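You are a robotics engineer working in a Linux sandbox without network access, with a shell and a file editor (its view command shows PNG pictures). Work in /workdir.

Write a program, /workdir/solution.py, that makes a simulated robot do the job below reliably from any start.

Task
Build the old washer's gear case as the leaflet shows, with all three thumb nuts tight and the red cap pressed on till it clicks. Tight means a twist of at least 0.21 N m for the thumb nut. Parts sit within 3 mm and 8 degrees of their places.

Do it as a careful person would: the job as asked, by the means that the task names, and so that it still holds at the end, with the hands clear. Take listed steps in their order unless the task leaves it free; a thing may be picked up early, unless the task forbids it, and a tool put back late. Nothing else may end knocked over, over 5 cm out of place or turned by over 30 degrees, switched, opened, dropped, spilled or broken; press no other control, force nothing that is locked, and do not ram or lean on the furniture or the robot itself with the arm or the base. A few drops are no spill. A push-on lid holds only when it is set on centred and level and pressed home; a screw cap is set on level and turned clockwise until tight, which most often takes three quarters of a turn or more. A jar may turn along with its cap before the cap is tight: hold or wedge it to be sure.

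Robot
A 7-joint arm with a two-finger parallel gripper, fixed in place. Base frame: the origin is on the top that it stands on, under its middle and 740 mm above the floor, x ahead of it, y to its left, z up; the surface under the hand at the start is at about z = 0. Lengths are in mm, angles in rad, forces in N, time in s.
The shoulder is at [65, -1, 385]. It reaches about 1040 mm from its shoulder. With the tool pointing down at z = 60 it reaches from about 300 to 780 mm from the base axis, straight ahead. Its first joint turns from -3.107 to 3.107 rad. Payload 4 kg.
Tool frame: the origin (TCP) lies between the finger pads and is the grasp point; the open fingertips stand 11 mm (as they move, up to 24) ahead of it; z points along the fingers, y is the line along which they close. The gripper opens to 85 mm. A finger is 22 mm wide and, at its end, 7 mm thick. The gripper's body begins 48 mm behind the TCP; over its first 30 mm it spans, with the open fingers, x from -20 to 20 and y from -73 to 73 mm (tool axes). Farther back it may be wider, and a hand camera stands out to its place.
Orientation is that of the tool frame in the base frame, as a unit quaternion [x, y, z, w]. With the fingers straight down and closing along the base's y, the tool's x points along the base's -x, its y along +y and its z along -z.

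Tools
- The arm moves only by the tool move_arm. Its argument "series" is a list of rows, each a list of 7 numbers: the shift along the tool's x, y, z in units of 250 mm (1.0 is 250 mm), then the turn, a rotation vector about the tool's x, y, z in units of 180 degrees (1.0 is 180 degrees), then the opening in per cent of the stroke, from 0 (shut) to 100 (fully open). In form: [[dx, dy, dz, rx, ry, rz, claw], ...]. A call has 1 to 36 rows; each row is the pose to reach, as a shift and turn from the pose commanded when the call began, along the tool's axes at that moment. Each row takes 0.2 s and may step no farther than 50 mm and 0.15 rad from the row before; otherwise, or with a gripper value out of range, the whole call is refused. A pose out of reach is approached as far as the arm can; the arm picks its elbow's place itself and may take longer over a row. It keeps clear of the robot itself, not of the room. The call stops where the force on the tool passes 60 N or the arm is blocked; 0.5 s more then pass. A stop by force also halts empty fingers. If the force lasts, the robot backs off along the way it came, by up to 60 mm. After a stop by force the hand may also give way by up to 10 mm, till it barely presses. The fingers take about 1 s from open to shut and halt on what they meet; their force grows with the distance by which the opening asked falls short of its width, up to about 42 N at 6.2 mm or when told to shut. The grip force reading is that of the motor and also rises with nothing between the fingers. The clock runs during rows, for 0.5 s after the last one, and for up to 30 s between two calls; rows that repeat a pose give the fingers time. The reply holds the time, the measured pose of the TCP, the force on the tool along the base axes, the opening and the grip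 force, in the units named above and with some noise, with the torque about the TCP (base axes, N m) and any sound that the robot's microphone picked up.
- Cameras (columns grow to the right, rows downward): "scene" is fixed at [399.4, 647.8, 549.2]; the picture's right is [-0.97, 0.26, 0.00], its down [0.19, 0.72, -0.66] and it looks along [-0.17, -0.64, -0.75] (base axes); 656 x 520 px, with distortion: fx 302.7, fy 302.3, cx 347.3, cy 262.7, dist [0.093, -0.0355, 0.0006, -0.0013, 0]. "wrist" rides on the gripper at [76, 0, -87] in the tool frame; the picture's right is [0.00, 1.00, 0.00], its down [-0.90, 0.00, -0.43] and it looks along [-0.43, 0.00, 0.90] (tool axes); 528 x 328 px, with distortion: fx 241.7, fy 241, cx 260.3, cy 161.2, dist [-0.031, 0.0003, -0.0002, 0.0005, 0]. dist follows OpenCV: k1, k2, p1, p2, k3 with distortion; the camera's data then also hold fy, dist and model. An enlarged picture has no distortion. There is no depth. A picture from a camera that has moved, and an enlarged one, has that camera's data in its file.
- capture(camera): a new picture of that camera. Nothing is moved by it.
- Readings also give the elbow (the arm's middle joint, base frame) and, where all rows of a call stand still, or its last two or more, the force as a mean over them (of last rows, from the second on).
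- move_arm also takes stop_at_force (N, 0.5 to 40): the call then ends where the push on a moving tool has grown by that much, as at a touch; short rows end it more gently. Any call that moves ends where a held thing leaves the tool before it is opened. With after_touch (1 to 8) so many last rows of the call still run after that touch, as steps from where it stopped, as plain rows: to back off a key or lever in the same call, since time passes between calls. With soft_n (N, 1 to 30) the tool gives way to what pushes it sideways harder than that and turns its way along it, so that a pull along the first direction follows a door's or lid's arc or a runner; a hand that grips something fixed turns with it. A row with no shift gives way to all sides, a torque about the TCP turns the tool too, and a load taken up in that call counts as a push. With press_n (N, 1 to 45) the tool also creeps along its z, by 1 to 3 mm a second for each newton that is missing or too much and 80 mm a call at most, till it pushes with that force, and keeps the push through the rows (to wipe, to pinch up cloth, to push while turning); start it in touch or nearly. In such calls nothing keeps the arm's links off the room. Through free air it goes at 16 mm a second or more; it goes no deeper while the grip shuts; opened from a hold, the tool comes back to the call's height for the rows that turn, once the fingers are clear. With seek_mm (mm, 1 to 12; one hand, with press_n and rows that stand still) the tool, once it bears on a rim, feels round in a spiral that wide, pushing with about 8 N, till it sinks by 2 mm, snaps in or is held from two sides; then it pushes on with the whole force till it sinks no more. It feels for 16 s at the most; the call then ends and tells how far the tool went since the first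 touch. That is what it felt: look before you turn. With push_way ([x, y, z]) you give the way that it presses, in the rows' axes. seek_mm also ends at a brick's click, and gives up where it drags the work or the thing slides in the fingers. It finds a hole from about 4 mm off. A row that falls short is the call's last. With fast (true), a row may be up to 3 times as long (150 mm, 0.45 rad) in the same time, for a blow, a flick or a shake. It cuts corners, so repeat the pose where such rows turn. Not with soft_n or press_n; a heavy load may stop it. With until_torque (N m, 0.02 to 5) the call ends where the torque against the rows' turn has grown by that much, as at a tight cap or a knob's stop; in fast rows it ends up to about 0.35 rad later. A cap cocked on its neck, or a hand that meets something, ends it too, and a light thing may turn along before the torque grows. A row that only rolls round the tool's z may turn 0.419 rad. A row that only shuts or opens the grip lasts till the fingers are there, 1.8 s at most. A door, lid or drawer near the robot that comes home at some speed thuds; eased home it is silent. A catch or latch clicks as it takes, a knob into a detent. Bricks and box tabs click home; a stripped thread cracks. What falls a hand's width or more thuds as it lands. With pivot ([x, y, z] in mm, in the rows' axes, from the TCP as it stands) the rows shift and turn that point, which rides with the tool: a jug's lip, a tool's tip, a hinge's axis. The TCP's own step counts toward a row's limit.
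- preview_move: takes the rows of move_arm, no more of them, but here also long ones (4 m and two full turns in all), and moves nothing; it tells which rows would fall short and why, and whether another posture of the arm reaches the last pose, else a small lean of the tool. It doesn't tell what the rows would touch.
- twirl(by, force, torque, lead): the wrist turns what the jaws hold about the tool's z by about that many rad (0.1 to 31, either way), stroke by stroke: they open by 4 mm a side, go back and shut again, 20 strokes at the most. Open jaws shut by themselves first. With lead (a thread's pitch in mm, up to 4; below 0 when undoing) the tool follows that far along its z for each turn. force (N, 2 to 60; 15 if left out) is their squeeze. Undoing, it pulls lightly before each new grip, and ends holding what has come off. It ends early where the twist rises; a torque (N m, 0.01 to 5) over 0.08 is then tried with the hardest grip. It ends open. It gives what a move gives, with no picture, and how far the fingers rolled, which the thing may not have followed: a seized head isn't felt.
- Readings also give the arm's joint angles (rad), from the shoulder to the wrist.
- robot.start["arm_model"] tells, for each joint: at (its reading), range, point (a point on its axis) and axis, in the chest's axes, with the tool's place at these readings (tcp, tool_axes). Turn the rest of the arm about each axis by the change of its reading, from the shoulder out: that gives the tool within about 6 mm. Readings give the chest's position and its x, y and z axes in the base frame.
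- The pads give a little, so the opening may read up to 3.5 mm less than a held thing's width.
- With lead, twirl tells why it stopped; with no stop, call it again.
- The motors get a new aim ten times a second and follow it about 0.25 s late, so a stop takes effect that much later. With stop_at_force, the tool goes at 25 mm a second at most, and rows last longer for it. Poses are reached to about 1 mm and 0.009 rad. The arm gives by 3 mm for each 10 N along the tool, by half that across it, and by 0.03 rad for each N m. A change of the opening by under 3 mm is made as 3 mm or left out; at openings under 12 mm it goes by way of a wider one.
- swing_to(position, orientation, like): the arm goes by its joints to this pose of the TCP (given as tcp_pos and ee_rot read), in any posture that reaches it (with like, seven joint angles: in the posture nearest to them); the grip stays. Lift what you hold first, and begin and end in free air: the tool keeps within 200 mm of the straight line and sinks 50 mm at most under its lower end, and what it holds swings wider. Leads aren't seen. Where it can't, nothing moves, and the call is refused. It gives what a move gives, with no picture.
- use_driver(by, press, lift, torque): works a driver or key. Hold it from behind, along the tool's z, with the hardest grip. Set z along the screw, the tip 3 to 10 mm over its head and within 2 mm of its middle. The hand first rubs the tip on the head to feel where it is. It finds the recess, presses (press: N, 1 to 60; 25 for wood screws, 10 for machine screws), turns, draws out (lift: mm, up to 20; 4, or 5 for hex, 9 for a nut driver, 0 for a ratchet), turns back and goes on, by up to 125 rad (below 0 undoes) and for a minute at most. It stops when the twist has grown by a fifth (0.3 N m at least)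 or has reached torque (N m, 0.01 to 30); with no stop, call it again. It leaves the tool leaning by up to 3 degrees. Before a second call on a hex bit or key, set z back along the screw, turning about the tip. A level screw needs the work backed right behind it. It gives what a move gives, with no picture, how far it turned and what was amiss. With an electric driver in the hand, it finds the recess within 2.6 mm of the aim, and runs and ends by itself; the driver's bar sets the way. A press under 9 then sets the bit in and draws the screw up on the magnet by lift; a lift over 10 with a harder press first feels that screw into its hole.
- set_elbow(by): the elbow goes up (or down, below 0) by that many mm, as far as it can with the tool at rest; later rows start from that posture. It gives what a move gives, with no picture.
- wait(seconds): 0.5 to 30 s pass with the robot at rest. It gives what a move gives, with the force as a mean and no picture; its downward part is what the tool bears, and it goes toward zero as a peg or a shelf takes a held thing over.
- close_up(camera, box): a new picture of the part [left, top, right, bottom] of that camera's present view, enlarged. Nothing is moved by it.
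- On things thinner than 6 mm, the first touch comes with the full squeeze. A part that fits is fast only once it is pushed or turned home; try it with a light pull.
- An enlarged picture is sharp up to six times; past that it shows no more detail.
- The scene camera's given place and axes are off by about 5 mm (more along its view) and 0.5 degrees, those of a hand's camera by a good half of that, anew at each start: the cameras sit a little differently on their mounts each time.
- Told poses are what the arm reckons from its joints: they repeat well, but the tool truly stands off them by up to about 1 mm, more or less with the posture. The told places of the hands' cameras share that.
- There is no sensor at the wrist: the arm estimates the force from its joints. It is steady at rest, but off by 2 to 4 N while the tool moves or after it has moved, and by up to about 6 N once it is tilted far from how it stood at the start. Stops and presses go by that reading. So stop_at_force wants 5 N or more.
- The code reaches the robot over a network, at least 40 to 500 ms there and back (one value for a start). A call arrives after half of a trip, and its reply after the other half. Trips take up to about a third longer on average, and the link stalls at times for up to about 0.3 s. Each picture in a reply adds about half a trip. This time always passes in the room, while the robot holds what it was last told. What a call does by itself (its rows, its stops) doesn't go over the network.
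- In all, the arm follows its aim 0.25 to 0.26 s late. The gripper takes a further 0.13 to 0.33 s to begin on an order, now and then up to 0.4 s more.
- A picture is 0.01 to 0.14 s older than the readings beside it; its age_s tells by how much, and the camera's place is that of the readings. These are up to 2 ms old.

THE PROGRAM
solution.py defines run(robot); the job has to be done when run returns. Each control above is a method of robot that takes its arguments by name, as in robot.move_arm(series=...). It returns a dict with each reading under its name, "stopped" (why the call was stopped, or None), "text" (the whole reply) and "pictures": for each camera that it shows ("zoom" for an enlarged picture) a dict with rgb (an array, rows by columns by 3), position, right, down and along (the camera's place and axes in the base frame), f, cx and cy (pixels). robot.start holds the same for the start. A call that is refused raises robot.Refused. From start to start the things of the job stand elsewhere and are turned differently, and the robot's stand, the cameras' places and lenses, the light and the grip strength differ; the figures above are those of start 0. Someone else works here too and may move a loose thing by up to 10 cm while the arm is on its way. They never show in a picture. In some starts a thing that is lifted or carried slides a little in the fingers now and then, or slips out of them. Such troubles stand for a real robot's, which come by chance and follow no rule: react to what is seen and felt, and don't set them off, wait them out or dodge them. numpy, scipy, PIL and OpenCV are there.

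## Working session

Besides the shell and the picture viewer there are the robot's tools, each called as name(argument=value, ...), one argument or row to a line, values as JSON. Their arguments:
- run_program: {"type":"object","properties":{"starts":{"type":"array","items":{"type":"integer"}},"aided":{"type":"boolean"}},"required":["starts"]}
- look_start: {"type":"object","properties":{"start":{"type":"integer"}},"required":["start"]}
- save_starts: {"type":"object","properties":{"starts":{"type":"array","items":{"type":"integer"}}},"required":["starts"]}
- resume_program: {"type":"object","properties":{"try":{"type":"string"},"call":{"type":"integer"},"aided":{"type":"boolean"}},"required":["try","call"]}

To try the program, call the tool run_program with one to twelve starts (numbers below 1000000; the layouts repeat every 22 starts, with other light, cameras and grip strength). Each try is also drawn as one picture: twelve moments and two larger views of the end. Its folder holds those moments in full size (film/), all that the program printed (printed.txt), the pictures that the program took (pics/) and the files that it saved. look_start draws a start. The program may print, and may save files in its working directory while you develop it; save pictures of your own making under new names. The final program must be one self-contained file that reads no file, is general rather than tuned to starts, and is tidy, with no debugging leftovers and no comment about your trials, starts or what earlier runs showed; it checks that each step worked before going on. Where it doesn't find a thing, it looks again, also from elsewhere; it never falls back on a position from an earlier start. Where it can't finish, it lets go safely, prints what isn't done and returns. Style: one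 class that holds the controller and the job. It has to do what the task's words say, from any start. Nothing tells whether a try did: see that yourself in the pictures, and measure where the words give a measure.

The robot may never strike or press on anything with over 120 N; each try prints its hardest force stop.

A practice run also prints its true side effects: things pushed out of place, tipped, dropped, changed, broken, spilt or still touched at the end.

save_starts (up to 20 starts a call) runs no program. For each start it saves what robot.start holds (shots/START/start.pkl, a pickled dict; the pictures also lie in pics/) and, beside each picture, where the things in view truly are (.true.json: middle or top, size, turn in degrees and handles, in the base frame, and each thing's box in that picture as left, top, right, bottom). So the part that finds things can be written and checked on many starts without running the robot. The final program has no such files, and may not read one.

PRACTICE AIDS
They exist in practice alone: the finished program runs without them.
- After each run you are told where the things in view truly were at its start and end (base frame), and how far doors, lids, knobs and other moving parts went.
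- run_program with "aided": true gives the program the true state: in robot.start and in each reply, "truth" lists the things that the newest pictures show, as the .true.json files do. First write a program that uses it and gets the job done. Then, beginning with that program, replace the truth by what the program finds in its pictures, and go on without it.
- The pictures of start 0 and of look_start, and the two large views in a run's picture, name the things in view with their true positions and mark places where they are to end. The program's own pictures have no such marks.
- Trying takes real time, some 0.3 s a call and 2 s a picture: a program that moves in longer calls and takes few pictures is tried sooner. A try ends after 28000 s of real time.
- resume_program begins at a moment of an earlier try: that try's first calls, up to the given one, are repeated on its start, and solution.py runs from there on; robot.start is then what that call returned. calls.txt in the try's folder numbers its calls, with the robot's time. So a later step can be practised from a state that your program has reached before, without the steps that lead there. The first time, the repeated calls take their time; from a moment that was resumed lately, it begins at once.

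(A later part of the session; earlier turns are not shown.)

```bash
cd /workdir && sed -n 420,860p dev/main.py
```

```text
        full = np.array(self.lens['rgb'].shape[1::-1])
        low, high = pixels.min(0).clip(0, full), pixels.max(0).clip(0, full)
        size = full * np.clip(((high - low) / full).max(), 1 / 6, 1)
        corner = ((low + high - size) / 2).clip(0, full - size)
        box = [round(float(edge)) for edge in (*corner, *(corner + size))]
        reply = self.robot.close_up(camera='wrist', box=box)
        return self.make_view(reply['pictures']['zoom'], self.tool, self.gap)

    def make_view(self, picture, tool, gap):
        """A picture with its camera's pose and a map of its edges' directions."""
        smooth = cv2.GaussianBlur(np.log(picture['rgb'].astype(np.float32) + 30), (0, 0), .8)
        slopes = [cv2.Sobel(smooth, cv2.CV_32F, *order, scale=.125) for order in ((1, 0), (0, 1))]
        tensor = ((slopes[0] + 1j * slopes[1]) ** 2).sum(2)
        power = np.abs(tensor).astype(np.float32)
        rows, columns = np.indices(power.shape)
        here, across = columns + 1j * rows, np.exp(.5j * np.angle(tensor))
        ridge = (power >= sample(power, here + across)) & (power > sample(power, here - across))
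        noise = 12 * np.median(power) + 1e-5
        edges = ridge * tensor / (power + noise)
        told = camera_pose(picture)
        return SimpleNamespace(
            told=told, camera=told @ self.mount, f=picture['f'], tool=tool, gap=gap,
            centre=picture['cx'] + 1j * picture['cy'], slopes=slopes, noise=noise, blurred={},
            edges=np.dstack([edges.real, edges.imag]).astype(np.float32),
            hues=hues(picture['rgb']))

    @staticmethod
    def project(view, points):
        local = (points - view.camera[:3, 3]) @ view.camera[:3, :3]
        return view.centre + view.f * (local[..., 0] + 1j * local[..., 1]) / local[..., 2]

    def in_sight(self, view, name, pose, points):
        """Which of a part's own points are hidden neither by itself nor by the fingers."""
        body = np.zeros((900, 900), np.uint8)
        corners = np.array(KINDS[name].section)[:, :2] * 10
        cv2.fillPoly(body, [corners.round().astype(np.int32) + (0, 20)], 1)
        body = cv2.erode(body, np.ones((5, 5)))
        rays = apply(np.linalg.inv(pose), view.camera[:3, 3]) - points
        rays /= np.linalg.norm(rays, axis=1, keepdims=True)
        way = points[:, None] + rays[:, None] * np.geomspace(.5, 90, 40)[:, None]
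        cells = np.stack([way[..., 2] * 10 + 20, np.hypot(way[..., 0], way[..., 1]) * 10])
        hidden = body[tuple(cells.round().clip(0, 899).astype(int))] > 0
        x, y, z = apply(np.linalg.inv(view.tool) @ pose, way).transpose(2, 0, 1)
        behind, aside = fingertip(view.gap) - z, abs(y) - view.gap / 2
        hidden |= (abs(x) < 12) & (behind > -1) & (aside > -.3) & (aside < 9 + .7 * behind)
        pixels = self.project(view, apply(pose, points))
        rows, columns = view.edges.shape[:2]
        return (~hidden.any(1) & (abs(pixels.real - columns / 2) < columns / 2 - 3)
                & (abs(pixels.imag - rows / 2) < rows / 2 - 3))

    def outline(self, view, name, pose):
        """Points, directions and weights of the edges that a part shows, in its own frame."""
        section = KINDS[name].section
        rims = [(UP * z, r, weight) for r, z, weight in section if weight]
        if name == 'cover':
            rims += [(ear * STUD_CIRCLE + UP * EAR_TOP, r, 1)
                     for ear in level(spaced(3)) for r in EAR_RIMS]
        pieces = []
        for centre, r, weight in rims:
            angles = spaced(int(np.clip(4 * r, 28, 90)))
            pieces.append(np.c_[centre + r * level(angles), level(angles + np.pi / 2),
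                                np.full(len(angles), weight)])
        eye = apply(np.linalg.inv(pose), view.camera[:3, 3])
        for (r, low, _), (r_above, high, _) in zip(section, section[1:]):
            if r == r_above and high > low + 12 and np.hypot(*eye[:2]) > 2 * r:
                grazing = np.arccos(r / np.hypot(*eye[:2])) * np.array([-1, 1])
                pieces += [np.r_[r * side + UP * z, UP, .5][None]
                           for side in level(np.arctan2(eye[1], eye[0]) + grazing)
                           for z in np.linspace(low + 2, high - 2, 12)]
        edge = np.vstack(pieces)
        edge = edge[self.in_sight(view, name, pose, edge[:, :3])]
        return edge[:, :3], edge[:, 3:6], edge[:, 6]

    def normals(self, view, pose, points, directions):
        along = (self.project(view, apply(pose, points + .1 * directions))
                 - self.project(view, apply(pose, points)))
        return 1j * along / (abs(along) + 1e-9)

    def match(self, view, pose, outline, shifts, blur):
        """How well the picture's edges follow the outline (about 0 to 1) at each shift."""
        points, directions, weights = outline
        if not len(points) or not len(shifts):
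            return np.zeros(len(shifts))
        blur = round(max(blur, 1.) * 4) / 4
        if blur not in view.blurred:
            view.blurred[blur] = cv2.GaussianBlur(view.edges, (0, 0), blur) * blur * 2.5
        wanted = self.normals(view, pose, points, directions) ** 2
        scores = []
        for some in np.array_split(shifts, len(shifts) // 2000 + 1):
            seen = sample(view.blurred[blur], self.project(view, apply(pose, points) + some[:, None]))
            agree = (seen[..., 0] * wanted.real + seen[..., 1] * wanted.imag).clip(-.5, 1)
            scores.append(agree @ weights / max(weights.sum(), 20))
        return np.concatenate(scores)

    def fit(self, view, name, guesses, span, rise=0., axes=(), tries=5, doubt=0.):
        """The pose that best explains the picture near one of the guesses, and its score.

        It may lie `span` to the side and `rise` higher or lower, and may turn about `axes`;
        each millimetre away from the first guess counts `doubt` against it.
        """
        ray = top(Thing(name, guesses[0])) - view.camera[:3, 3]
        distance, ray = np.linalg.norm(ray), ray / ray[2]
        scale, leverage = view.f / distance, .6 * distance / max(radius(name), height(name) / 3)

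        def peaks(poses, span, step, reach, count):
            lift = step * leverage
            lifts = np.arange(-int(reach / lift + .5), int(reach / lift + .5) + 1) * lift
            shifts = square(span, step)[:, :, None] + lifts[:, None] * ray
            scores = np.array([self.match(view, pose, self.outline(view, name, pose),
                                          shifts.reshape(-1, 3), .6 * step * scale) for pose in poses])
            scores = scores.reshape(-1, *shifts.shape[:3])
            cells = np.argwhere(scores == maximum_filter(scores, 3))
            cells = cells[np.argsort(-scores[tuple(cells.T)])[:count]]
            return [frame(shifts[tuple(cell[1:])]) @ poses[cell[0]] for cell in cells]

        coarse, results = max(span / 7, .1), []
        starts = [(pose, coarse) for pose in peaks(guesses, span, coarse, rise, tries)]
        for pose, step in starts + [(guesses[0], .6)] * (doubt > 0):
            while step * scale > 1.2:
                pose, = peaks([pose], 1.5 * step, step / 3, min(rise, 1.5 * step * leverage), 1)
                step /= 3
            pose = self.polish(view, name, pose, [ray * rise], axes)
            score = self.match(view, pose, self.outline(view, name, pose), np.zeros((1, 3)), 1)[0]
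            results.append((score - doubt * np.linalg.norm((pose - guesses[0])[:3, 3]), pose, score))
        return max(results, key=lambda result: result[0])[1:]

    def polish(self, view, name, pose, slides, axes):
        """Move the outline onto the nearest edges, to a fraction of a pixel."""
        points, directions, weights = self.outline(view, name, pose)
        if len(points) < 10:
            return pose
        slides = np.vstack([np.eye(3)[:2] * 10, slides])
        turns = np.reshape(axes, (-1, 3))
        pivot, ticks = top(Thing(name, pose)), np.arange(-3, 3.1, .5)

        def moved(x):
            return frame(x[:3] @ slides) @ turned(pose, x[3:] @ turns, pivot)

        x = np.zeros(3 + len(turns))
        for _ in range(3):
            across = self.normals(view, moved(x), points, directions)[:, None]
            start = self.project(view, apply(moved(x), points))
            line = start[:, None] + across * ticks
            slope = (sample(view.slopes[0], line) * across.real[..., None]
                     + sample(view.slopes[1], line) * across.imag[..., None])
            power = (slope ** 2).sum(2)
            peaks = (power[:, 1:-1] >= power[:, :-2]) & (power[:, 1:-1] > power[:, 2:])
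            peak = (peaks * power[:, 1:-1] * np.exp(-.4 * ticks[1:-1] ** 2)).argmax(1) + 1
            before, at, after = (np.sqrt(power[np.arange(len(peak)), peak + k]) for k in (-1, 0, 1))
            fraction = (.5 * (before - after) / np.minimum(before - 2 * at + after, -1e-9)).clip(-1, 1)
            found = start + across[:, 0] * (ticks[peak] + .5 * fraction)
            trust = np.sqrt(weights * peaks.any(1) * at ** 2 / (at ** 2 + view.noise))

            def misses(x):
                off = (self.project(view, apply(moved(x), points)) - found) * across[:, 0].conj()
                return np.r_[trust * off.real, x]

            x = least_squares(misses, x, loss='cauchy', f_scale=.5, max_nfev=8).x
        return moved(x)

    def tint(self, view, name, pose):
        """The shares of a part's surface, and of a rim round it, that show the part's colour."""
        corners, spokes = np.array(KINDS[name].section)[:, :2], level(spaced(24))
        eye = apply(np.linalg.inv(pose), view.camera[:3, 3])
        points, areas = [], []
        for (r, z), (dr, dz) in zip((corners[1:] + corners[:-1]) / 2, np.diff(corners, axis=0)):
            points.append(r * spokes + UP * z)
            areas.append(r * ((dz * spokes - dr * UP) @ eye).clip(0))
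        points, areas = np.vstack(points), np.concatenate(areas)
        areas = areas * self.in_sight(view, name, pose, points)
        body = np.vstack([(r + 2.5) * spokes + UP * z for r, z in corners])
        body = self.project(view, apply(pose, body))
        rim = body[cv2.convexHull(np.c_[body.real, body.imag].astype(np.float32),
                                  returnPoints=False).ravel()]
        inside, outside = (is_colour(sample(view.hues, pixels[None])[0], KINDS[name].colour)
                           for pixels in (self.project(view, apply(pose, points)), rim))
        return inside @ areas / (areas.sum() + 1e-6), outside.mean()

    def judge(self, view, name, pose, score):
        """A fitted part as a Thing, with how like it looks in outline and colour together."""
        inside, outside = self.tint(view, name, pose)
        return Thing(name, pose, score * (1 + inside - outside) / 2 * (inside > .25))

    def fit_tilted(self, view, name, guesses, span, rise):
        """Like fit, for a part whose axis may point anywhere near that of a guess."""
        pose, score = self.fit(view, name, guesses, span, rise, tries=2)
        for step in (.14, .07, .03):
            guesses = [turned(pose, pose[:3, :3] @ turn, middle(Thing(name, pose)))
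                       for turn in square(step, step).reshape(-1, 3)]
            pose, score = self.fit(view, name, guesses, 3, min(rise, 5), .1 * pose[:3, :2].T, 1)
        return pose, score

    def candidates(self, view, name, spot, span, fallen=False):
        """Parts of this kind that may stand round the spot or, if fallen, lie there anyhow."""
        poses = [resting(name, turn, spot) for turn in (attitudes(name) if fallen else [0 * UP])]
        shifts = square(span, 2.5)
        scale = view.f / np.linalg.norm(spot - view.camera[:3, 3])
        coloured = is_colour(view.hues, KINDS[name].colour).astype(np.float32)
        coloured = cv2.blur(coloured, (int(2 * radius(name) * scale) + 1,) * 2)
        likely = sample(coloured, self.project(view, shifts + middle(Thing(name, poses[0])))) > .12
        scores = np.zeros((len(poses), *likely.shape))
        for pose, layer in zip(poses, scores):
            points, directions, weights = self.outline(view, name, pose)
            crisp = np.flatnonzero(weights > (.1 if fallen else .5))[::2]
            outline = points[crisp], directions[crisp], weights[crisp]
            layer[likely] = self.match(view, pose, outline, shifts[likely], 1.5 * scale)
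        best = scores.max(0)
        peaks = np.argwhere((best == maximum_filter(best, 5)) & (best > .16))
        count, found = 7 if radius(name) < 20 else 2, []
        for row, column in sorted(peaks, key=lambda peak: -best[tuple(peak)])[:6 * count]:
            nearby = scores[:, max(row - 1, 0):row + 2, max(column - 1, 0):column + 2].max((1, 2))
            guesses = [frame(shifts[row, column]) @ poses[k] for k in np.argsort(-nearby)[:4]]
            guess = Thing(name, guesses[0])
            known = fallen and any(np.linalg.norm(middle(guess) - middle(other)) < 8
                                   for other in self.built + self.loose if other.name == name)
            if len(found) == count or known or self.tint(view, *guess[:2])[0] < .3:
                continue
            if name == 'cover':
                guesses = [guess.pose @ frame(turn=UP * a) for a in np.arange(0, 2.09, .07)]
            fitted = (self.fit_tilted(view, name, guesses, 4, 12) if fallen
                      else self.fit(view, name, guesses, 3, 15 * (name == 'base'), tries=1))
            found.append(self.judge(view, name, *fitted))
        return found

    # ------------------------------------------------------------------ finding things

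    def find_mat(self):
        """Find the green mat that the job is laid out on, in the scene camera's picture."""
        picture, cells = self.robot.start['pictures']['scene'], square(1000, 8)
        for swing in (.7, -1.4, None):
            local = apply(np.linalg.inv(camera_pose(picture)), cells)
            rays = (local[..., 0] + 1j * local[..., 1]) / local[..., 2].clip(1)
            spread = abs(rays) ** 2
            rays *= 1 + picture['dist'][0] * spread + picture['dist'][1] * spread ** 2
            green = is_colour(hues(picture['rgb']), GREEN).astype(np.uint8)
            pixels = picture['f'] * rays + picture['cx'] + 1j * picture['cy']
            mask = sample(green, pixels) * (spread < 2.5)
            mask = cv2.morphologyEx(mask, cv2.MORPH_OPEN, np.ones((3, 3)))
            mask = cv2.morphologyEx(mask, cv2.MORPH_CLOSE, np.ones((9, 9)))
            _, labels, stats, _ = cv2.connectedComponentsWithStats(mask)
            areas = stats[1:, cv2.CC_STAT_AREA] * 8 ** 2
            if areas.max(initial=0) > 250 ** 2:
                break
            if swing is None:
                raise RuntimeError('the mat was not found')
            aside = apply(frame(turn=UP * swing), self.goal[:3])
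            self.move(np.r_[aside, self.goal[3] + swing, 0])
            picture = self.robot.capture(camera='scene')['pictures']['scene']
        mat = cells[labels == areas.argmax() + 1, :2]
        centre, size, degrees = cv2.minAreaRect(mat.astype(np.float32))
        across = np.radians(degrees) + np.pi / 2 * (size[0] > size[1])
        self.front = wrapped(across, np.arctan2(centre[1], centre[0]), np.pi)
        self.mat, self.mat_size = frame((*centre, 0), UP * self.front), np.sort(size)
        behind, along = np.mgrid[0:300:20, -500:500:20].reshape(2, -1)
        self.backdrop = apply(self.mat, np.c_[-min(size) / 2 - behind, along, 1.2 * behind])

    def tiles(self, margin):
        """Spots whose pictures together cover the mat and a margin round it."""
        extent = self.mat_size + 2 * margin
        rows, columns = (((np.arange(n) + .5) / n - .5) * length for length, n
                         in zip(extent, np.ceil(extent / (320, 290)).astype(int)))
        spots = [apply(self.mat, (x, y, 0)) for y in columns for x in rows]
        first, last = (np.linalg.norm(spots[k] - self.tool[:3, 3]) for k in (0, -1))
        return spots[::-1] if last < first else spots

    def overview(self, spot, turn=0., above=285.):
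        """A picture from high up of the mat round the spot."""
        spot, yaw = np.r_[spot[:2], self.floor], self.front + turn
        stance = np.r_[spot + 20 * level(yaw) + above * UP, yaw, 0]
        while np.linalg.norm(stance[:2] - self.shoulder[:2]) > 400 and not self.reaches(stance):
            stance[:2] += .02 * (self.shoulder - spot)[:2]
        self.opening = STROKE
        self.travel(stance)
        return self.look(spot, above / 1.9)

    def take_stock(self, view, spot):
        """Enter the upright parts that the view shows round the spot, in place of those known."""
        spot = np.r_[spot[:2], self.floor]
        self.loose = [thing for thing in self.loose if np.linalg.norm(middle(thing) - spot) > 130]
        wanted = [name for name in PARTS if self.count(name, self.built) < COUNTS[name]]
        self.enter([thing for name in wanted for thing in self.candidates(view, name, spot, 175)])

    def enter(self, found):
        """Add to the loose parts; where two claim the same room, keep the likelier one."""
        found, self.loose = found + self.loose, []
        for thing in sorted(found, key=lambda thing: -thing.likeness - radius(thing.name) / 150):
            others = self.built + self.loose
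            if (thing.likeness > .33 and self.count(thing.name, others) < COUNTS[thing.name]
                    and not any(overlap(thing, other) for other in others)):
                self.loose.append(thing)

    @staticmethod
    def count(name, things):
        return sum(thing.name == name for thing in things)

    def survey(self):
        """Find the base, measure it, and list the parts."""
        self.find_mat()
        for margin in (0, 0, 120):
            try:
                views = [(self.overview(spot), spot) for spot in self.tiles(margin)]
                found = [thing for view, spot in views
                         for thing in self.candidates(view, 'base', spot, 175)
                         if thing.likeness > .3]
                if not found:
                    raise Setback('it was not found')
                self.measure_base(max(found, key=lambda thing: thing.likeness).pose[:3, 3])
                break
            except Setback as setback:
                print(f'base: {setback}')
                self.rise_to(max(self.goal[2], 200))
        else:
            raise RuntimeError('the base could not be measured')
        for view, spot in views:
            view.camera = view.told @ self.mount
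            self.take_stock(view, spot)

    @staticmethod
    def pegs(layout):
        """Post, pins and studs for a layout (x, y, z of the base, pins' and studs' heading)."""
        plate = layout[:3] + UP * PLATE
        pins = plate + PIN_CIRCLE * level(spaced(4, layout[3]))
        studs = plate + STUD_CIRCLE * level(spaced(3, layout[4]))
        return [Thing(name, frame(foot)) for name, feet
                in (('post', [plate]), ('pin', pins), ('stud', studs)) for foot in feet]

    def heading(self, view, name, plate, circle, count):
        """The turn of a circle of equal pegs round the base's middle."""
        pose, nearby = frame(plate), square(4, .8).reshape(-1, 3)
        points, directions, weights = self.outline(view, name, pose)
        crisp, angles = weights == 1, spaced(180)
        shifts = (circle * level(angles)[:, None] + nearby).reshape(-1, 3)
        outline = points[crisp], directions[crisp], weights[crisp]
        scores = self.match(view, pose, outline, shifts, 1)
        return angles[scores.reshape(count, 180 // count, -1).max(2).sum(0).argmax()]

    def measure_base(self, foot):
        """Measure the base's pegs and the camera's seat together, from views and one touch."""
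        views = []
        for aside, above, turn in ((70, 190, 0), (0, 135, -1.57), (0, 135, 0), (0, 135, 1.57)):
            place = foot + aside * level(self.front + np.pi / 2) + above * UP
            self.move(np.r_[place, self.front + turn, 0])
            views.append(self.look(foot + UP * np.array([[PLATE], [75]]), STUD_CIRCLE + 12))
        foot = self.fit(views[2], 'base', [frame(foot)], 10, rise=12)[0][:3, 3]
        layout = np.r_[foot, self.heading(views[2], 'pin', foot + UP * PLATE, PIN_CIRCLE, 4),
                       self.heading(views[2], 'stud', foot + UP * PLATE, STUD_CIRCLE, 3)]
        layout = self.adjust(views, layout, 8, 20)
        post = top(self.pegs(layout)[0])
        self.opening = 0
        between_pins = wrapped(layout[3] + np.pi / 4, self.front, np.pi / 2)
        self.move(np.r_[post[:2], self.goal[2], between_pins, 0])
        self.rise_to(post[2] + 16 + fingertip(0))
        layout[2] += self.touch(post[2] - 16 + fingertip(0)) - post[2]
        self.rise_to(foot[2] + 135)
        layout = self.adjust(views, self.adjust(views, layout, 6, .05), 2, .05)
        self.floor = layout[2]
        self.built = [Thing('base', frame(layout[:3], UP * layout[4]))] + self.pegs(layout)

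    def adjust(self, views, layout, span, height_doubt):
        """Fit the layout and the camera's seat to where the pegs' tops appear in the views."""
        sightings = []
        for view in views:
            for index, peg in enumerate(self.pegs(layout)):
                pose, score = self.fit(view, peg.name, [peg.pose], span, tries=1)
                if score > .3:
                    seen = self.project(view, top(Thing(peg.name, pose)))
                    sightings.append((view, index, seen))
        if len(sightings) < 14:
            raise Setback('its pins were not seen well enough')

        def misses(x):
            self.mount = frame(x[5:8], x[8:])
            tops = [top(peg) for peg in self.pegs(x[:5])]
            for view in views:
                view.camera = view.told @ self.mount
            off = np.array([self.project(view, tops[k]) - seen for view, k, seen in sightings])
            return np.r_[off.real, off.imag, (x[2] - layout[2]) / height_doubt,
                         x[5:8] / 10, x[8:] / .016]

        best = least_squares(misses, np.r_[layout, np.zeros(6)], loss='soft_l1', f_scale=.4,
                             x_scale=[1, 1, 1, .02, .02, 1, 1, 1, .01, .01, .01]).x
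        misses(best)
        return best[:5]

    def search(self, name):
        """Look for a missing part where it was last seen, then all over the mat, then beyond."""
        base = self.built[0].pose[:3, 3]
        looks = [(self.last_seen, 0., 285.), (self.last_seen, -1.3, 200.), (base, 1.3, 200.)]
        looks += [(spot, 0., 285.) for spot in self.tiles(0)]
        if not self.count(name, self.loose):
            looks += [(spot, 0., 285.) for spot in self.tiles(130)]
        for spot, turn, above in looks:
            spot, view = np.r_[spot[:2], self.floor], self.overview(spot, turn, above)
            if above > 250:
                self.take_stock(view, spot)
            if self.count(name, self.built + self.loose) == COUNTS[name]:
                return
            found = self.candidates(view, name, spot, .6 * above, fallen=True)
            if np.linalg.norm(spot - base) < 200:
                for z in (PLATE, 36, 58):
                    found += self.candidates(view, name, base + UP * z, 85, fallen=True)
            self.enter(found)
            if self.count(name, self.built + self.loose) == COUNTS[name]:
                return

    def locate(self, thing):
        """Look closely at a loose part and return it as it is seen now."""
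        name, (x, y, z) = thing.name, middle(thing)
        self.opening = min(2 * radius(name), KINDS[name].width + 12) + 6
        hover = [(cost + 60 * lean, np.r_[x, y, z + 20, yaw, lean])
                 for cost, yaw in self.yaws() for lean in np.arange(6) * .07]
        self.travel(min((choice for choice in hover if self.reaches(choice[1] + (0, 0, 90, 0, 0))),
                        key=lambda choice: choice[0], default=hover[72])[1])
        view = self.look(surface(thing), 12)
        spins = np.radians([0, -2, 2, -4, 4, -6, 6]) if name == 'cover' else [0]
        guesses = [thing.pose @ frame(turn=UP * spin) for spin in spins]
        pose, score = self.fit(view, name, guesses, 11, 12, [.1 * UP] * (name == 'cover'))
        if thing.pose[2, 2] < 1 or score < .42:
            anyhow = [frame(middle(thing), turn) @ frame(-UP * height(name) / 2)
                      for turn in attitudes(name) if radius(name) < 30]
            others = [self.fit_tilted(view, name, some, 11, 16) for some in (guesses, anyhow) if some]
            pose, score = max([(pose, score + .05 * (pose[2, 2] == 1)), *others],
                              key=lambda fitted: fitted[1])
        lift = surface(Thing(name, pose))[:, 2].min() - self.floor
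        seen = self.judge(view, name, pose, score)
        if lift < -4 or seen.likeness < .27 or any(overlap(seen, other) for other in self.built):
            self.last_seen = middle(thing)
            return None
        ray = top(seen) - view.camera[:3, 3]
        return seen._replace(pose=frame(-ray * lift / ray[2] * (lift < 3.5)) @ pose)

    # ------------------------------------------------------------------ handling parts

    def grasps(self, thing):
        """(cost, stance) for the ways in which the fingers can close on a part."""
        kind, axis, tall = KINDS[thing.name], thing.pose[:3, 2], height(thing.name)
        standing, ground = axis[2] > .8, surface(thing)[:, 2].min()
        waist = tall - kind.depth / 2 if tall > 30 and axis[2] > -.5 else min(8, tall / 2)
        for cost, yaw in self.yaws(210):
            across = level(yaw + np.pi / 2)
            if abs(axis @ across) > (.15 if standing else .07):
```

```bash
cd /workdir && sed -n 860,1400p dev/main.py
```

```text
            if abs(axis @ across) > (.15 if standing else .07):
                continue
            for lean in np.arange(LEANS[0], LEANS[1], .07):
                slant = wrapped(lean + np.arctan2(axis @ level(yaw), axis[2]))
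                ahead = np.sin(lean) * level(yaw) - np.cos(lean) * UP
                if standing and -.15 < slant < .4:
                    tips = top(thing) + (thing.name == 'ring') * RING_WALL * across
                    tips += level(yaw) * np.tan(slant) * kind.depth / 2
                    tips -= axis * (kind.depth - 8 * abs(slant))
                    awkward = 60 * abs(slant) + 60 * max(0, -slant)
                elif not standing:
                    tips = apply(thing.pose, UP * waist) + 7 * ahead
                    tips[2] = max(tips[2], ground + 1.5 + 11 * abs(np.sin(lean)))
                    awkward = 250 * abs(slant - np.clip(slant, *LEANS)) + 20 * abs(lean)
                else:
                    continue
                stance = np.r_[tips - ahead * fingertip(kind.width), yaw, lean]
                yield cost + awkward + 30 * self.tries_at(stance), stance

    def tries_at(self, stance):
        """How often the present part has been gripped or pushed in much this stance."""
        return sum((abs(stance - other) < (20, 20, 20, .4, .2)).all() for other in self.tried)

    def pick(self, name):
        """Take the part of this kind that lies nearest to the base."""
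        if self.count(name, self.built + self.loose) < COUNTS[name]:
            self.search(name)
        if not self.count(name, self.loose):
            raise Setback('it was not found')
        thing = min((thing for thing in self.loose if thing.name == name),
                    key=lambda thing: np.linalg.norm(middle(thing) - middle(self.built[0])))
        seen = self.locate(thing)
        self.loose = [other for other in self.loose if other is not thing]
        if not seen:
            raise Setback('it is no longer where it was')
        self.loose.append(seen)
        standing = seen.pose[2, 2] > .8
        width = KINDS[name].width if standing else 2 * radius(name)
        self.opening = width + 10
        stance = self.roomiest(self.grasps(seen), self.opening, seen)
        self.tried.append(stance)
        self.travel(stance)
        self.move(stance, step=5, guard=10)
        if self.tool[2, 3] > stance[2] + 2.5:
            raise Setback('the fingers met something beside it')
        self.grip(0)
        if not KINDS[name].width - 3.5 < self.gap < width + 3.5:
            raise Setback('the fingers did not close on it')
        self.loose.pop()
        self.held, self.snapped = Thing(name, np.linalg.inv(self.tool) @ seen.pose), False
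        self.held.pose[1, 3] += (name == 'ring') * RING_WALL - middle(self.held)[1]

    def in_hand(self):
        """The held part in the base frame."""
        return Thing(self.held.name, self.tool @ self.held.pose)

    def foot(self):
        return self.in_hand().pose[:3, 3]

    def slant(self):
        """The lean of the hand in which the held part is upright."""
        return np.arctan2(self.held.pose[0, 2], -self.held.pose[2, 2])

    def stance_for(self, foot, yaw):
        """The stance in which the held part stands upright with its foot at this point."""
        stance = np.r_[0, 0, 0, yaw, self.slant()]
        stance[:3] = foot - (tool_pose(stance) @ self.held.pose)[:3, 3]
        return stance

    def measure_held(self, view):
        """Measure how the part sits between the fingers; False if it is not seen there."""
        name, expected = self.in_hand()[:2]
        forward, across = self.tool[:3, :2].T
        tips = apply(self.tool, UP * (fingertip(self.gap) - 3))
        axes = [.1 * across] + {'cover': [.1 * UP], 'ring': [.1 * forward]}.get(name, [])
        droops = np.arange(0, .2, .025) if name == 'ring' else [0]
        guesses = [turned(expected, forward * droop, tips) for droop in droops]
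        pose, score = self.fit(view, name, guesses, 6, 6, axes, doubt=.015)
        if score < .5:
            guesses = [turned(expected, across * a, tips) for a in np.arange(-12, 13) * .04]
            other, better = self.fit(view, name, guesses, 12, 12, axes)
            if better > score + .07:
                pose, score = other, better
        if score > .25:
            self.held = Thing(name, np.linalg.inv(self.tool) @ pose)
        return score > .25

    def let_go(self):
        """Let go of the held part and rise clear of it."""
        part = self.in_hand()
        self.release()
        self.held, self.last_seen = None, middle(part)
        self.rise_to(max(surface(part)[:, 2].max() + 36, self.clear_height(self.goal)))
        return part

    def set_down(self):
        """Put the held part on a free spot of the mat, as upright as the hand's lean allows."""
        self.withdraw()
        self.measure_held(self.look(surface(self.in_hand()), 12))
        name, lean = self.held.name, np.clip(self.slant(), *LEANS)
        spots = square(self.mat_size[1] / 2, 30).reshape(-1, 3)
        spots = spots[(abs(spots[:, :2]) < self.mat_size / 2 - radius(name) - 10).all(1)]
        spots = apply(self.mat, spots)
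        taken = np.vstack([surface(thing) for thing in self.built + self.loose])[::3, :2]
        rooms = [np.linalg.norm(taken - spot[:2], axis=1).min() - radius(name) for spot in spots]
        costs = 3 * (45 - np.array(rooms)).clip(0)
        costs += np.linalg.norm(spots - self.tool[:3, 3], axis=1) / 20
        choices = []
        for cost, yaw in self.yaws(180, 30):
            part = Thing(name, tool_pose(np.r_[0, 0, 0, yaw, lean]) @ self.held.pose)
            offset = np.r_[-middle(part)[:2], self.floor - surface(part)[:, 2].min()]
            choices += [(cost + costs[k], np.r_[spots[k] + offset, yaw, lean])
                        for k in np.argsort(costs)[:25]]
        stance = self.roomiest(choices, self.gap + 6)
        self.travel(stance)
        self.move(stance - (0, 0, 2, 0, 0), step=5, guard=8)
        self.loose.append(self.let_go())

    def yaw_for(self, seat):
        """The yaw in which to put the held part on its seat."""
        yaws = self.yaws()
        if self.held.name == 'cover':
            ear = (tool_pose(self.stance_for(seat[:3, 3], 0)) @ self.held.pose)[:3, 0]
            turn = np.arctan2(seat[1, 0], seat[0, 0]) - np.arctan2(ear[1], ear[0])
            return wrapped(turn, self.front, 2 * np.pi / 3)
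        choices = [(cost, self.stance_for(seat[:3, 3], yaw)) for cost, yaw in yaws]
        return self.roomiest(choices, self.gap + 6)[3]

    def sight(self, seat, peg, entry):
        """Bring the held part over its peg and measure both; the seat follows the peg."""
        name, target = self.held.name, np.r_[seat[:2, 3], entry]
        stance = self.stance_for(target + 14 * UP, self.yaw_for(seat))
        if radius(name) < 30:
            lift = max(self.clear_height(stance) - stance[2], 0)
            ray = (tool_pose(stance) @ self.eye)[:3, 3] + lift * UP - target
            hidden = radius(name) + 9 - (lift + 14) * .8 * np.hypot(*ray[:2]) / ray[2]
            stance[:3] -= level(stance[3]) * max(hidden, 0)
        self.travel(stance)
        view = self.look(np.vstack([surface(self.in_hand()), target + 9 * level(spaced(4))]), 6)
        if not self.measure_held(view):
            self.set_down()
            raise Setback('it was not seen in the hand')
        if radius(name) < 30:
            tip = TIPS[peg.name]
            pose, score = self.fit(view, tip, [frame(target - UP * height(tip))], 5, doubt=.02)
            for known in [seat] + [thing.pose for thing in self.built]:
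                known[:2, 3] += (pose[:2, 3] - target[:2]) * (score > .4)

    def start_on(self, target, yaw):
        """Lower the held part onto a peg's top; True if it has begun to slip over it."""
        near = self.stance_for(target + 7 * UP, yaw)
        self.move(np.r_[near[:2], self.goal[2], near[3:]])
        if self.move(near, step=5, guard=10):
            return False
        self.move(near - (0, 0, 5, 0, 0))
        self.move(self.stance_for(target - 4.5 * UP, yaw), step=3, free=False)
        return self.foot()[2] < target[2] - 1.2

    def slide_down(self, seat, yaw):
        """Lower the held part toward its seat, giving way to the peg; True if it got there."""
        for _ in range(6):
            before = self.foot()
            self.move(self.stance_for(np.r_[before[:2], seat[2, 3] - 2], yaw), step=4, guard=12)
            if self.foot()[2] < seat[2, 3] + 1.5:
                return True
            if self.foot()[2] > before[2] - .3:
                break
        return False

    def put_on(self, seat, peg, entry):
        """Put the held part on its peg, as far down as it goes in the fingers, and let go."""
        name = self.held.name
        for nudge in ((0, 0), (0, 0), (1.3, 0), (-1.3, 0), (0, 1.2), (0, -1.2), (2.5, 0), (-2.5, 0)):
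            self.sight(seat, peg, entry)
            if not -.3 < self.slant() < .5:
                break
            yaw = self.yaw_for(seat) if name == 'cover' else self.goal[3]
            if not self.start_on(apply(frame((*seat[:2, 3], entry), UP * yaw), (*nudge, 0)), yaw):
                continue
            if name in PRESS_FITS:
                deeper = np.r_[self.foot()[:2], entry - 11]
                self.move(self.stance_for(deeper, yaw), step=3, free=False)
            elif not self.slide_down(seat, yaw):
                # Lifting a planet that has jammed would pull its bush off the pin.
                if radius(name) > 30 or entry - self.foot()[2] < (1.8 if name == 'planet' else 3):
                    continue
            self.let_go()
            return
        self.set_down()
        raise Setback('it would not go on')

    def height_on(self, name, seat, entry):
        """How high over its seat a part sits on its peg, or None if it is not seen there."""
        upright = [frame(UP * z) @ seat for z in np.arange(0, entry - seat[2, 3] + 3, 3)]
        cocked = [pose @ frame(turn=turn)
                  for pose in upright for turn in square(.08, .08).reshape(-1, 3)]
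        for yaw in (self.goal[3], self.front + (1 if self.goal[3] < self.front else -1)):
            self.travel(np.r_[seat[:2, 3], entry + height(name) + 36, yaw, 0])
            view = self.look([seat[:3, 3], top(Thing(name, upright[-1]))], radius(name) + 4)
            for guesses in (upright, cocked):
                pose, score = self.fit(view, name, guesses, 2, 2, np.eye(3)[:2] * .1)
                if (score > .35 and self.tint(view, name, pose)[0] > .25
                        and np.linalg.norm((pose - seat)[:2, 3]) < 3):
                    return (pose - seat)[2, 3] + radius(name) * max(np.hypot(*pose[:2, 2]) - .06, 0)
        return None

    def poise(self, thing, above):
        """Hold the fingertips over a part on its peg; the TCP's height if they rest on it at home."""
        gap = 0 if thing.name in ('cap', 'sun', 'bush') else 15
        home = top(thing) + UP * fingertip(gap)
        choices = [(cost + 9 * self.tries_at(np.r_[home, yaw, 0]), np.r_[home, yaw, 0])
                   for cost, yaw in self.yaws()]
        self.tried.append(self.roomiest(choices, gap + 6))
        self.travel(self.tried[-1] + (0, 0, above + 12, 0, 0))
        self.grip(gap)
        self.rise_to(home[2] + above + 3)
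        return home[2]

    def press(self, thing, above):
        """Push a part home with the fingertips, harder by steps; True if it went home."""
        home = self.poise(thing, above)
        done, before = False, np.inf
        for beyond in (6, 11, 16, 20, 23):
            self.rise_to(home - beyond, step=4, free=False)
            reached = self.tool[2, 3]
            done = self.snapped if thing.name == 'cap' else before - .4 < reached < home + 1.5
            if done:
                break
            before = reached
        self.release()
        self.withdraw()
        return done

    def feel(self, nut):
        """How high over its seat a nut stands on its stud."""
        above = self.touch(self.poise(nut, 12) - 3) - top(nut)[2]
        self.rise_to(self.tool[2, 3] + 10)
        return above

    def twist(self, steps):
        """The mean torque against some small clockwise steps of the hand."""
        readings = []
        for _ in range(steps):
            self.roll(.05)
            readings.append(self.torque)
        return np.mean(readings)

    def screw(self, nut, above, angle, gauge=False):
        """Turn a nut clockwise, stroke by stroke, from where `feel` left the hand.

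        A nut that is tight slips in the fingers; with `gauge`, tell the twist that this takes.
        """
        kind, strokes = KINDS['nut'], int(angle / 4.6) + 1
        home, swing = top(nut) + UP * (fingertip(kind.width) - kind.depth), angle / strokes
        first, twist = self.azimuth(home) + swing / 2, None
        self.grip(kind.width + 9)
        for stroke in range(strokes):
            self.roll(self.goal[3] - first)
            gauging = gauge and stroke == strokes - 1
            idle = self.twist(10) if gauging else 0
            self.move(np.r_[home + UP * above, first, 0])
            self.grip(0)
            if abs(self.gap - kind.width) > 3.5:
                raise Setback('the fingers did not close on it')
            sink = min(PITCH * swing / (2 * np.pi), max(above, 0))
            self.roll(swing, sink + .5, until_torque=2.5 * TIGHT)
            above -= sink
            twist = self.twist(7) - idle if gauging else None
            self.grip(kind.width + 9)
        self.withdraw()
        return twist

    def regroup(self):
        """After a setback: note whether the part is still held, and rise clear."""
        if self.held and self.gap < 5:
            self.held, self.last_seen = None, self.tool[:3, 3]
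        if not self.held and self.gap > max(self.opening + 3, 5):
            self.grip(self.gap + 8)
        self.withdraw()

    # ------------------------------------------------------------------ the job

    def install(self, name, seat, peg, entry=None):
        """Put one part in its place and make sure that it sits there."""
        entry = top(peg)[2] if entry is None else entry
        self.tried, self.last_seen = [], seat[:3, 3]
        handled = forced = False
        for _ in range(16):
            try:
                self.regroup()
                above = self.height_on(name, seat, entry) if handled and not self.held else None
                if above is None or (name == 'ring' and above > 2):
                    handled = forced = False
                    if not self.held:
                        self.pick(name)
                    if self.slant() < -.3 or self.slant() > .5 or self.gap > KINDS[name].width + 3.5:
                        self.set_down()
                    else:
                        handled = True
                        self.put_on(seat, peg, entry)
                elif above > SLACK.get(name, 2.4 if forced else -9 if name in PRESS_FITS else 1.6):
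                    forced = self.press(Thing(name, seat), above)
                else:
                    self.built.append(Thing(name, seat))
                    return self.built[-1]
            except Setback as setback:
                print(f'{name}: {setback}')
                handled |= not self.count(name, self.loose)
        raise RuntimeError(f'the {name} could not be fitted')

    def run_down(self, nut):
        """Screw a nut down to just short of the cover."""
        for _ in range(8):
            try:
                self.regroup()
                self.tried, above = [], self.feel(nut)
                if above < 1:
                    return
                self.screw(nut, above, 2 * np.pi * (above - .6) / PITCH)
            except Setback as setback:
                print(f'nut: {setback}')
        raise RuntimeError('a nut does not run down its stud')

    def tighten(self, nut, gauge):
        """Turn a nut till it sits on the cover and, with `gauge`, is felt to be tight."""
        twist = None
        for _ in range(5):
            try:
                self.regroup()
                self.tried, above = [], self.feel(nut)
                if above < .4 and twist is not None and twist > TIGHT:
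                    return True
                twist = self.screw(nut, above, 2 * np.pi * max(above, 0) / PITCH + 2.5, gauge)
                if not gauge:
                    return False
            except Setback as setback:
                print(f'nut: {setback}')
        return False

    def fasten(self, nuts):
        """Tighten the nuts evenly: one that is tight long before the others cocks the cover."""
        for nut in nuts:
            self.run_down(nut)
        for nut in nuts:
            self.tighten(nut, gauge=False)
        self.doubts += ['a nut was not felt to be tight'
                        for nut in nuts if not self.tighten(nut, gauge=True)]

    def build(self):
        """The leaflet's steps, in their order."""
        self.survey()
        base, post, *pegs = self.built
        self.install('bearing', over(post, 0), post)
        bushes = [self.install('bush', over(pin, 0), pin) for pin in pegs[:4]]
        for bush in bushes:
            self.install('planet', over(bush, 10), bush)
        sun = self.install('sun', over(post, height('bearing')), post)
        self.install('bearing', over(sun, 16), sun)
        ring = self.install('ring', over(base, PLATE), None, sun.pose[2, 3] + 16)
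        cover = self.install('cover', over(ring, height('ring')), sun)
        self.fasten([self.install('nut', over(stud, height('ring') + EAR_TOP), stud)
                     for stud in pegs[4:]])
        seal = self.install('seal', over(cover, height('cover')), sun)
        pulley = self.install('pulley', over(seal, height('seal')), sun)
        self.install('cap', over(pulley, height('pulley')), sun)

    def finish(self):
        """Put down whatever is still held and take the hand well clear."""
        for _ in range(3):
            try:
                self.regroup()
                if self.held:
                    self.set_down()
                self.rise_to(max(self.goal[2], self.floor + 220))
                return
            except (Setback, self.robot.Refused) as trouble:
                print(f'While withdrawing: {trouble}')

    def run(self):
        try:
            self.build()
            print(f'The gear case is built, but {self.doubts[0]}.' if self.doubts else
                  'The gear case is built: the thumb nuts are tight and the cap has clicked.')
        except (RuntimeError, Setback, self.robot.Refused) as trouble:
            left = {name: COUNTS[name] - self.count(name, self.built) for name in PARTS}
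            listed = ', '.join(f'{count} {name}' for name, count in left.items() if count)
            print(f'Not finished: {trouble}. Still to be fitted: {listed}.')
        self.finish()


def run(robot):
    Builder(robot).run()
```

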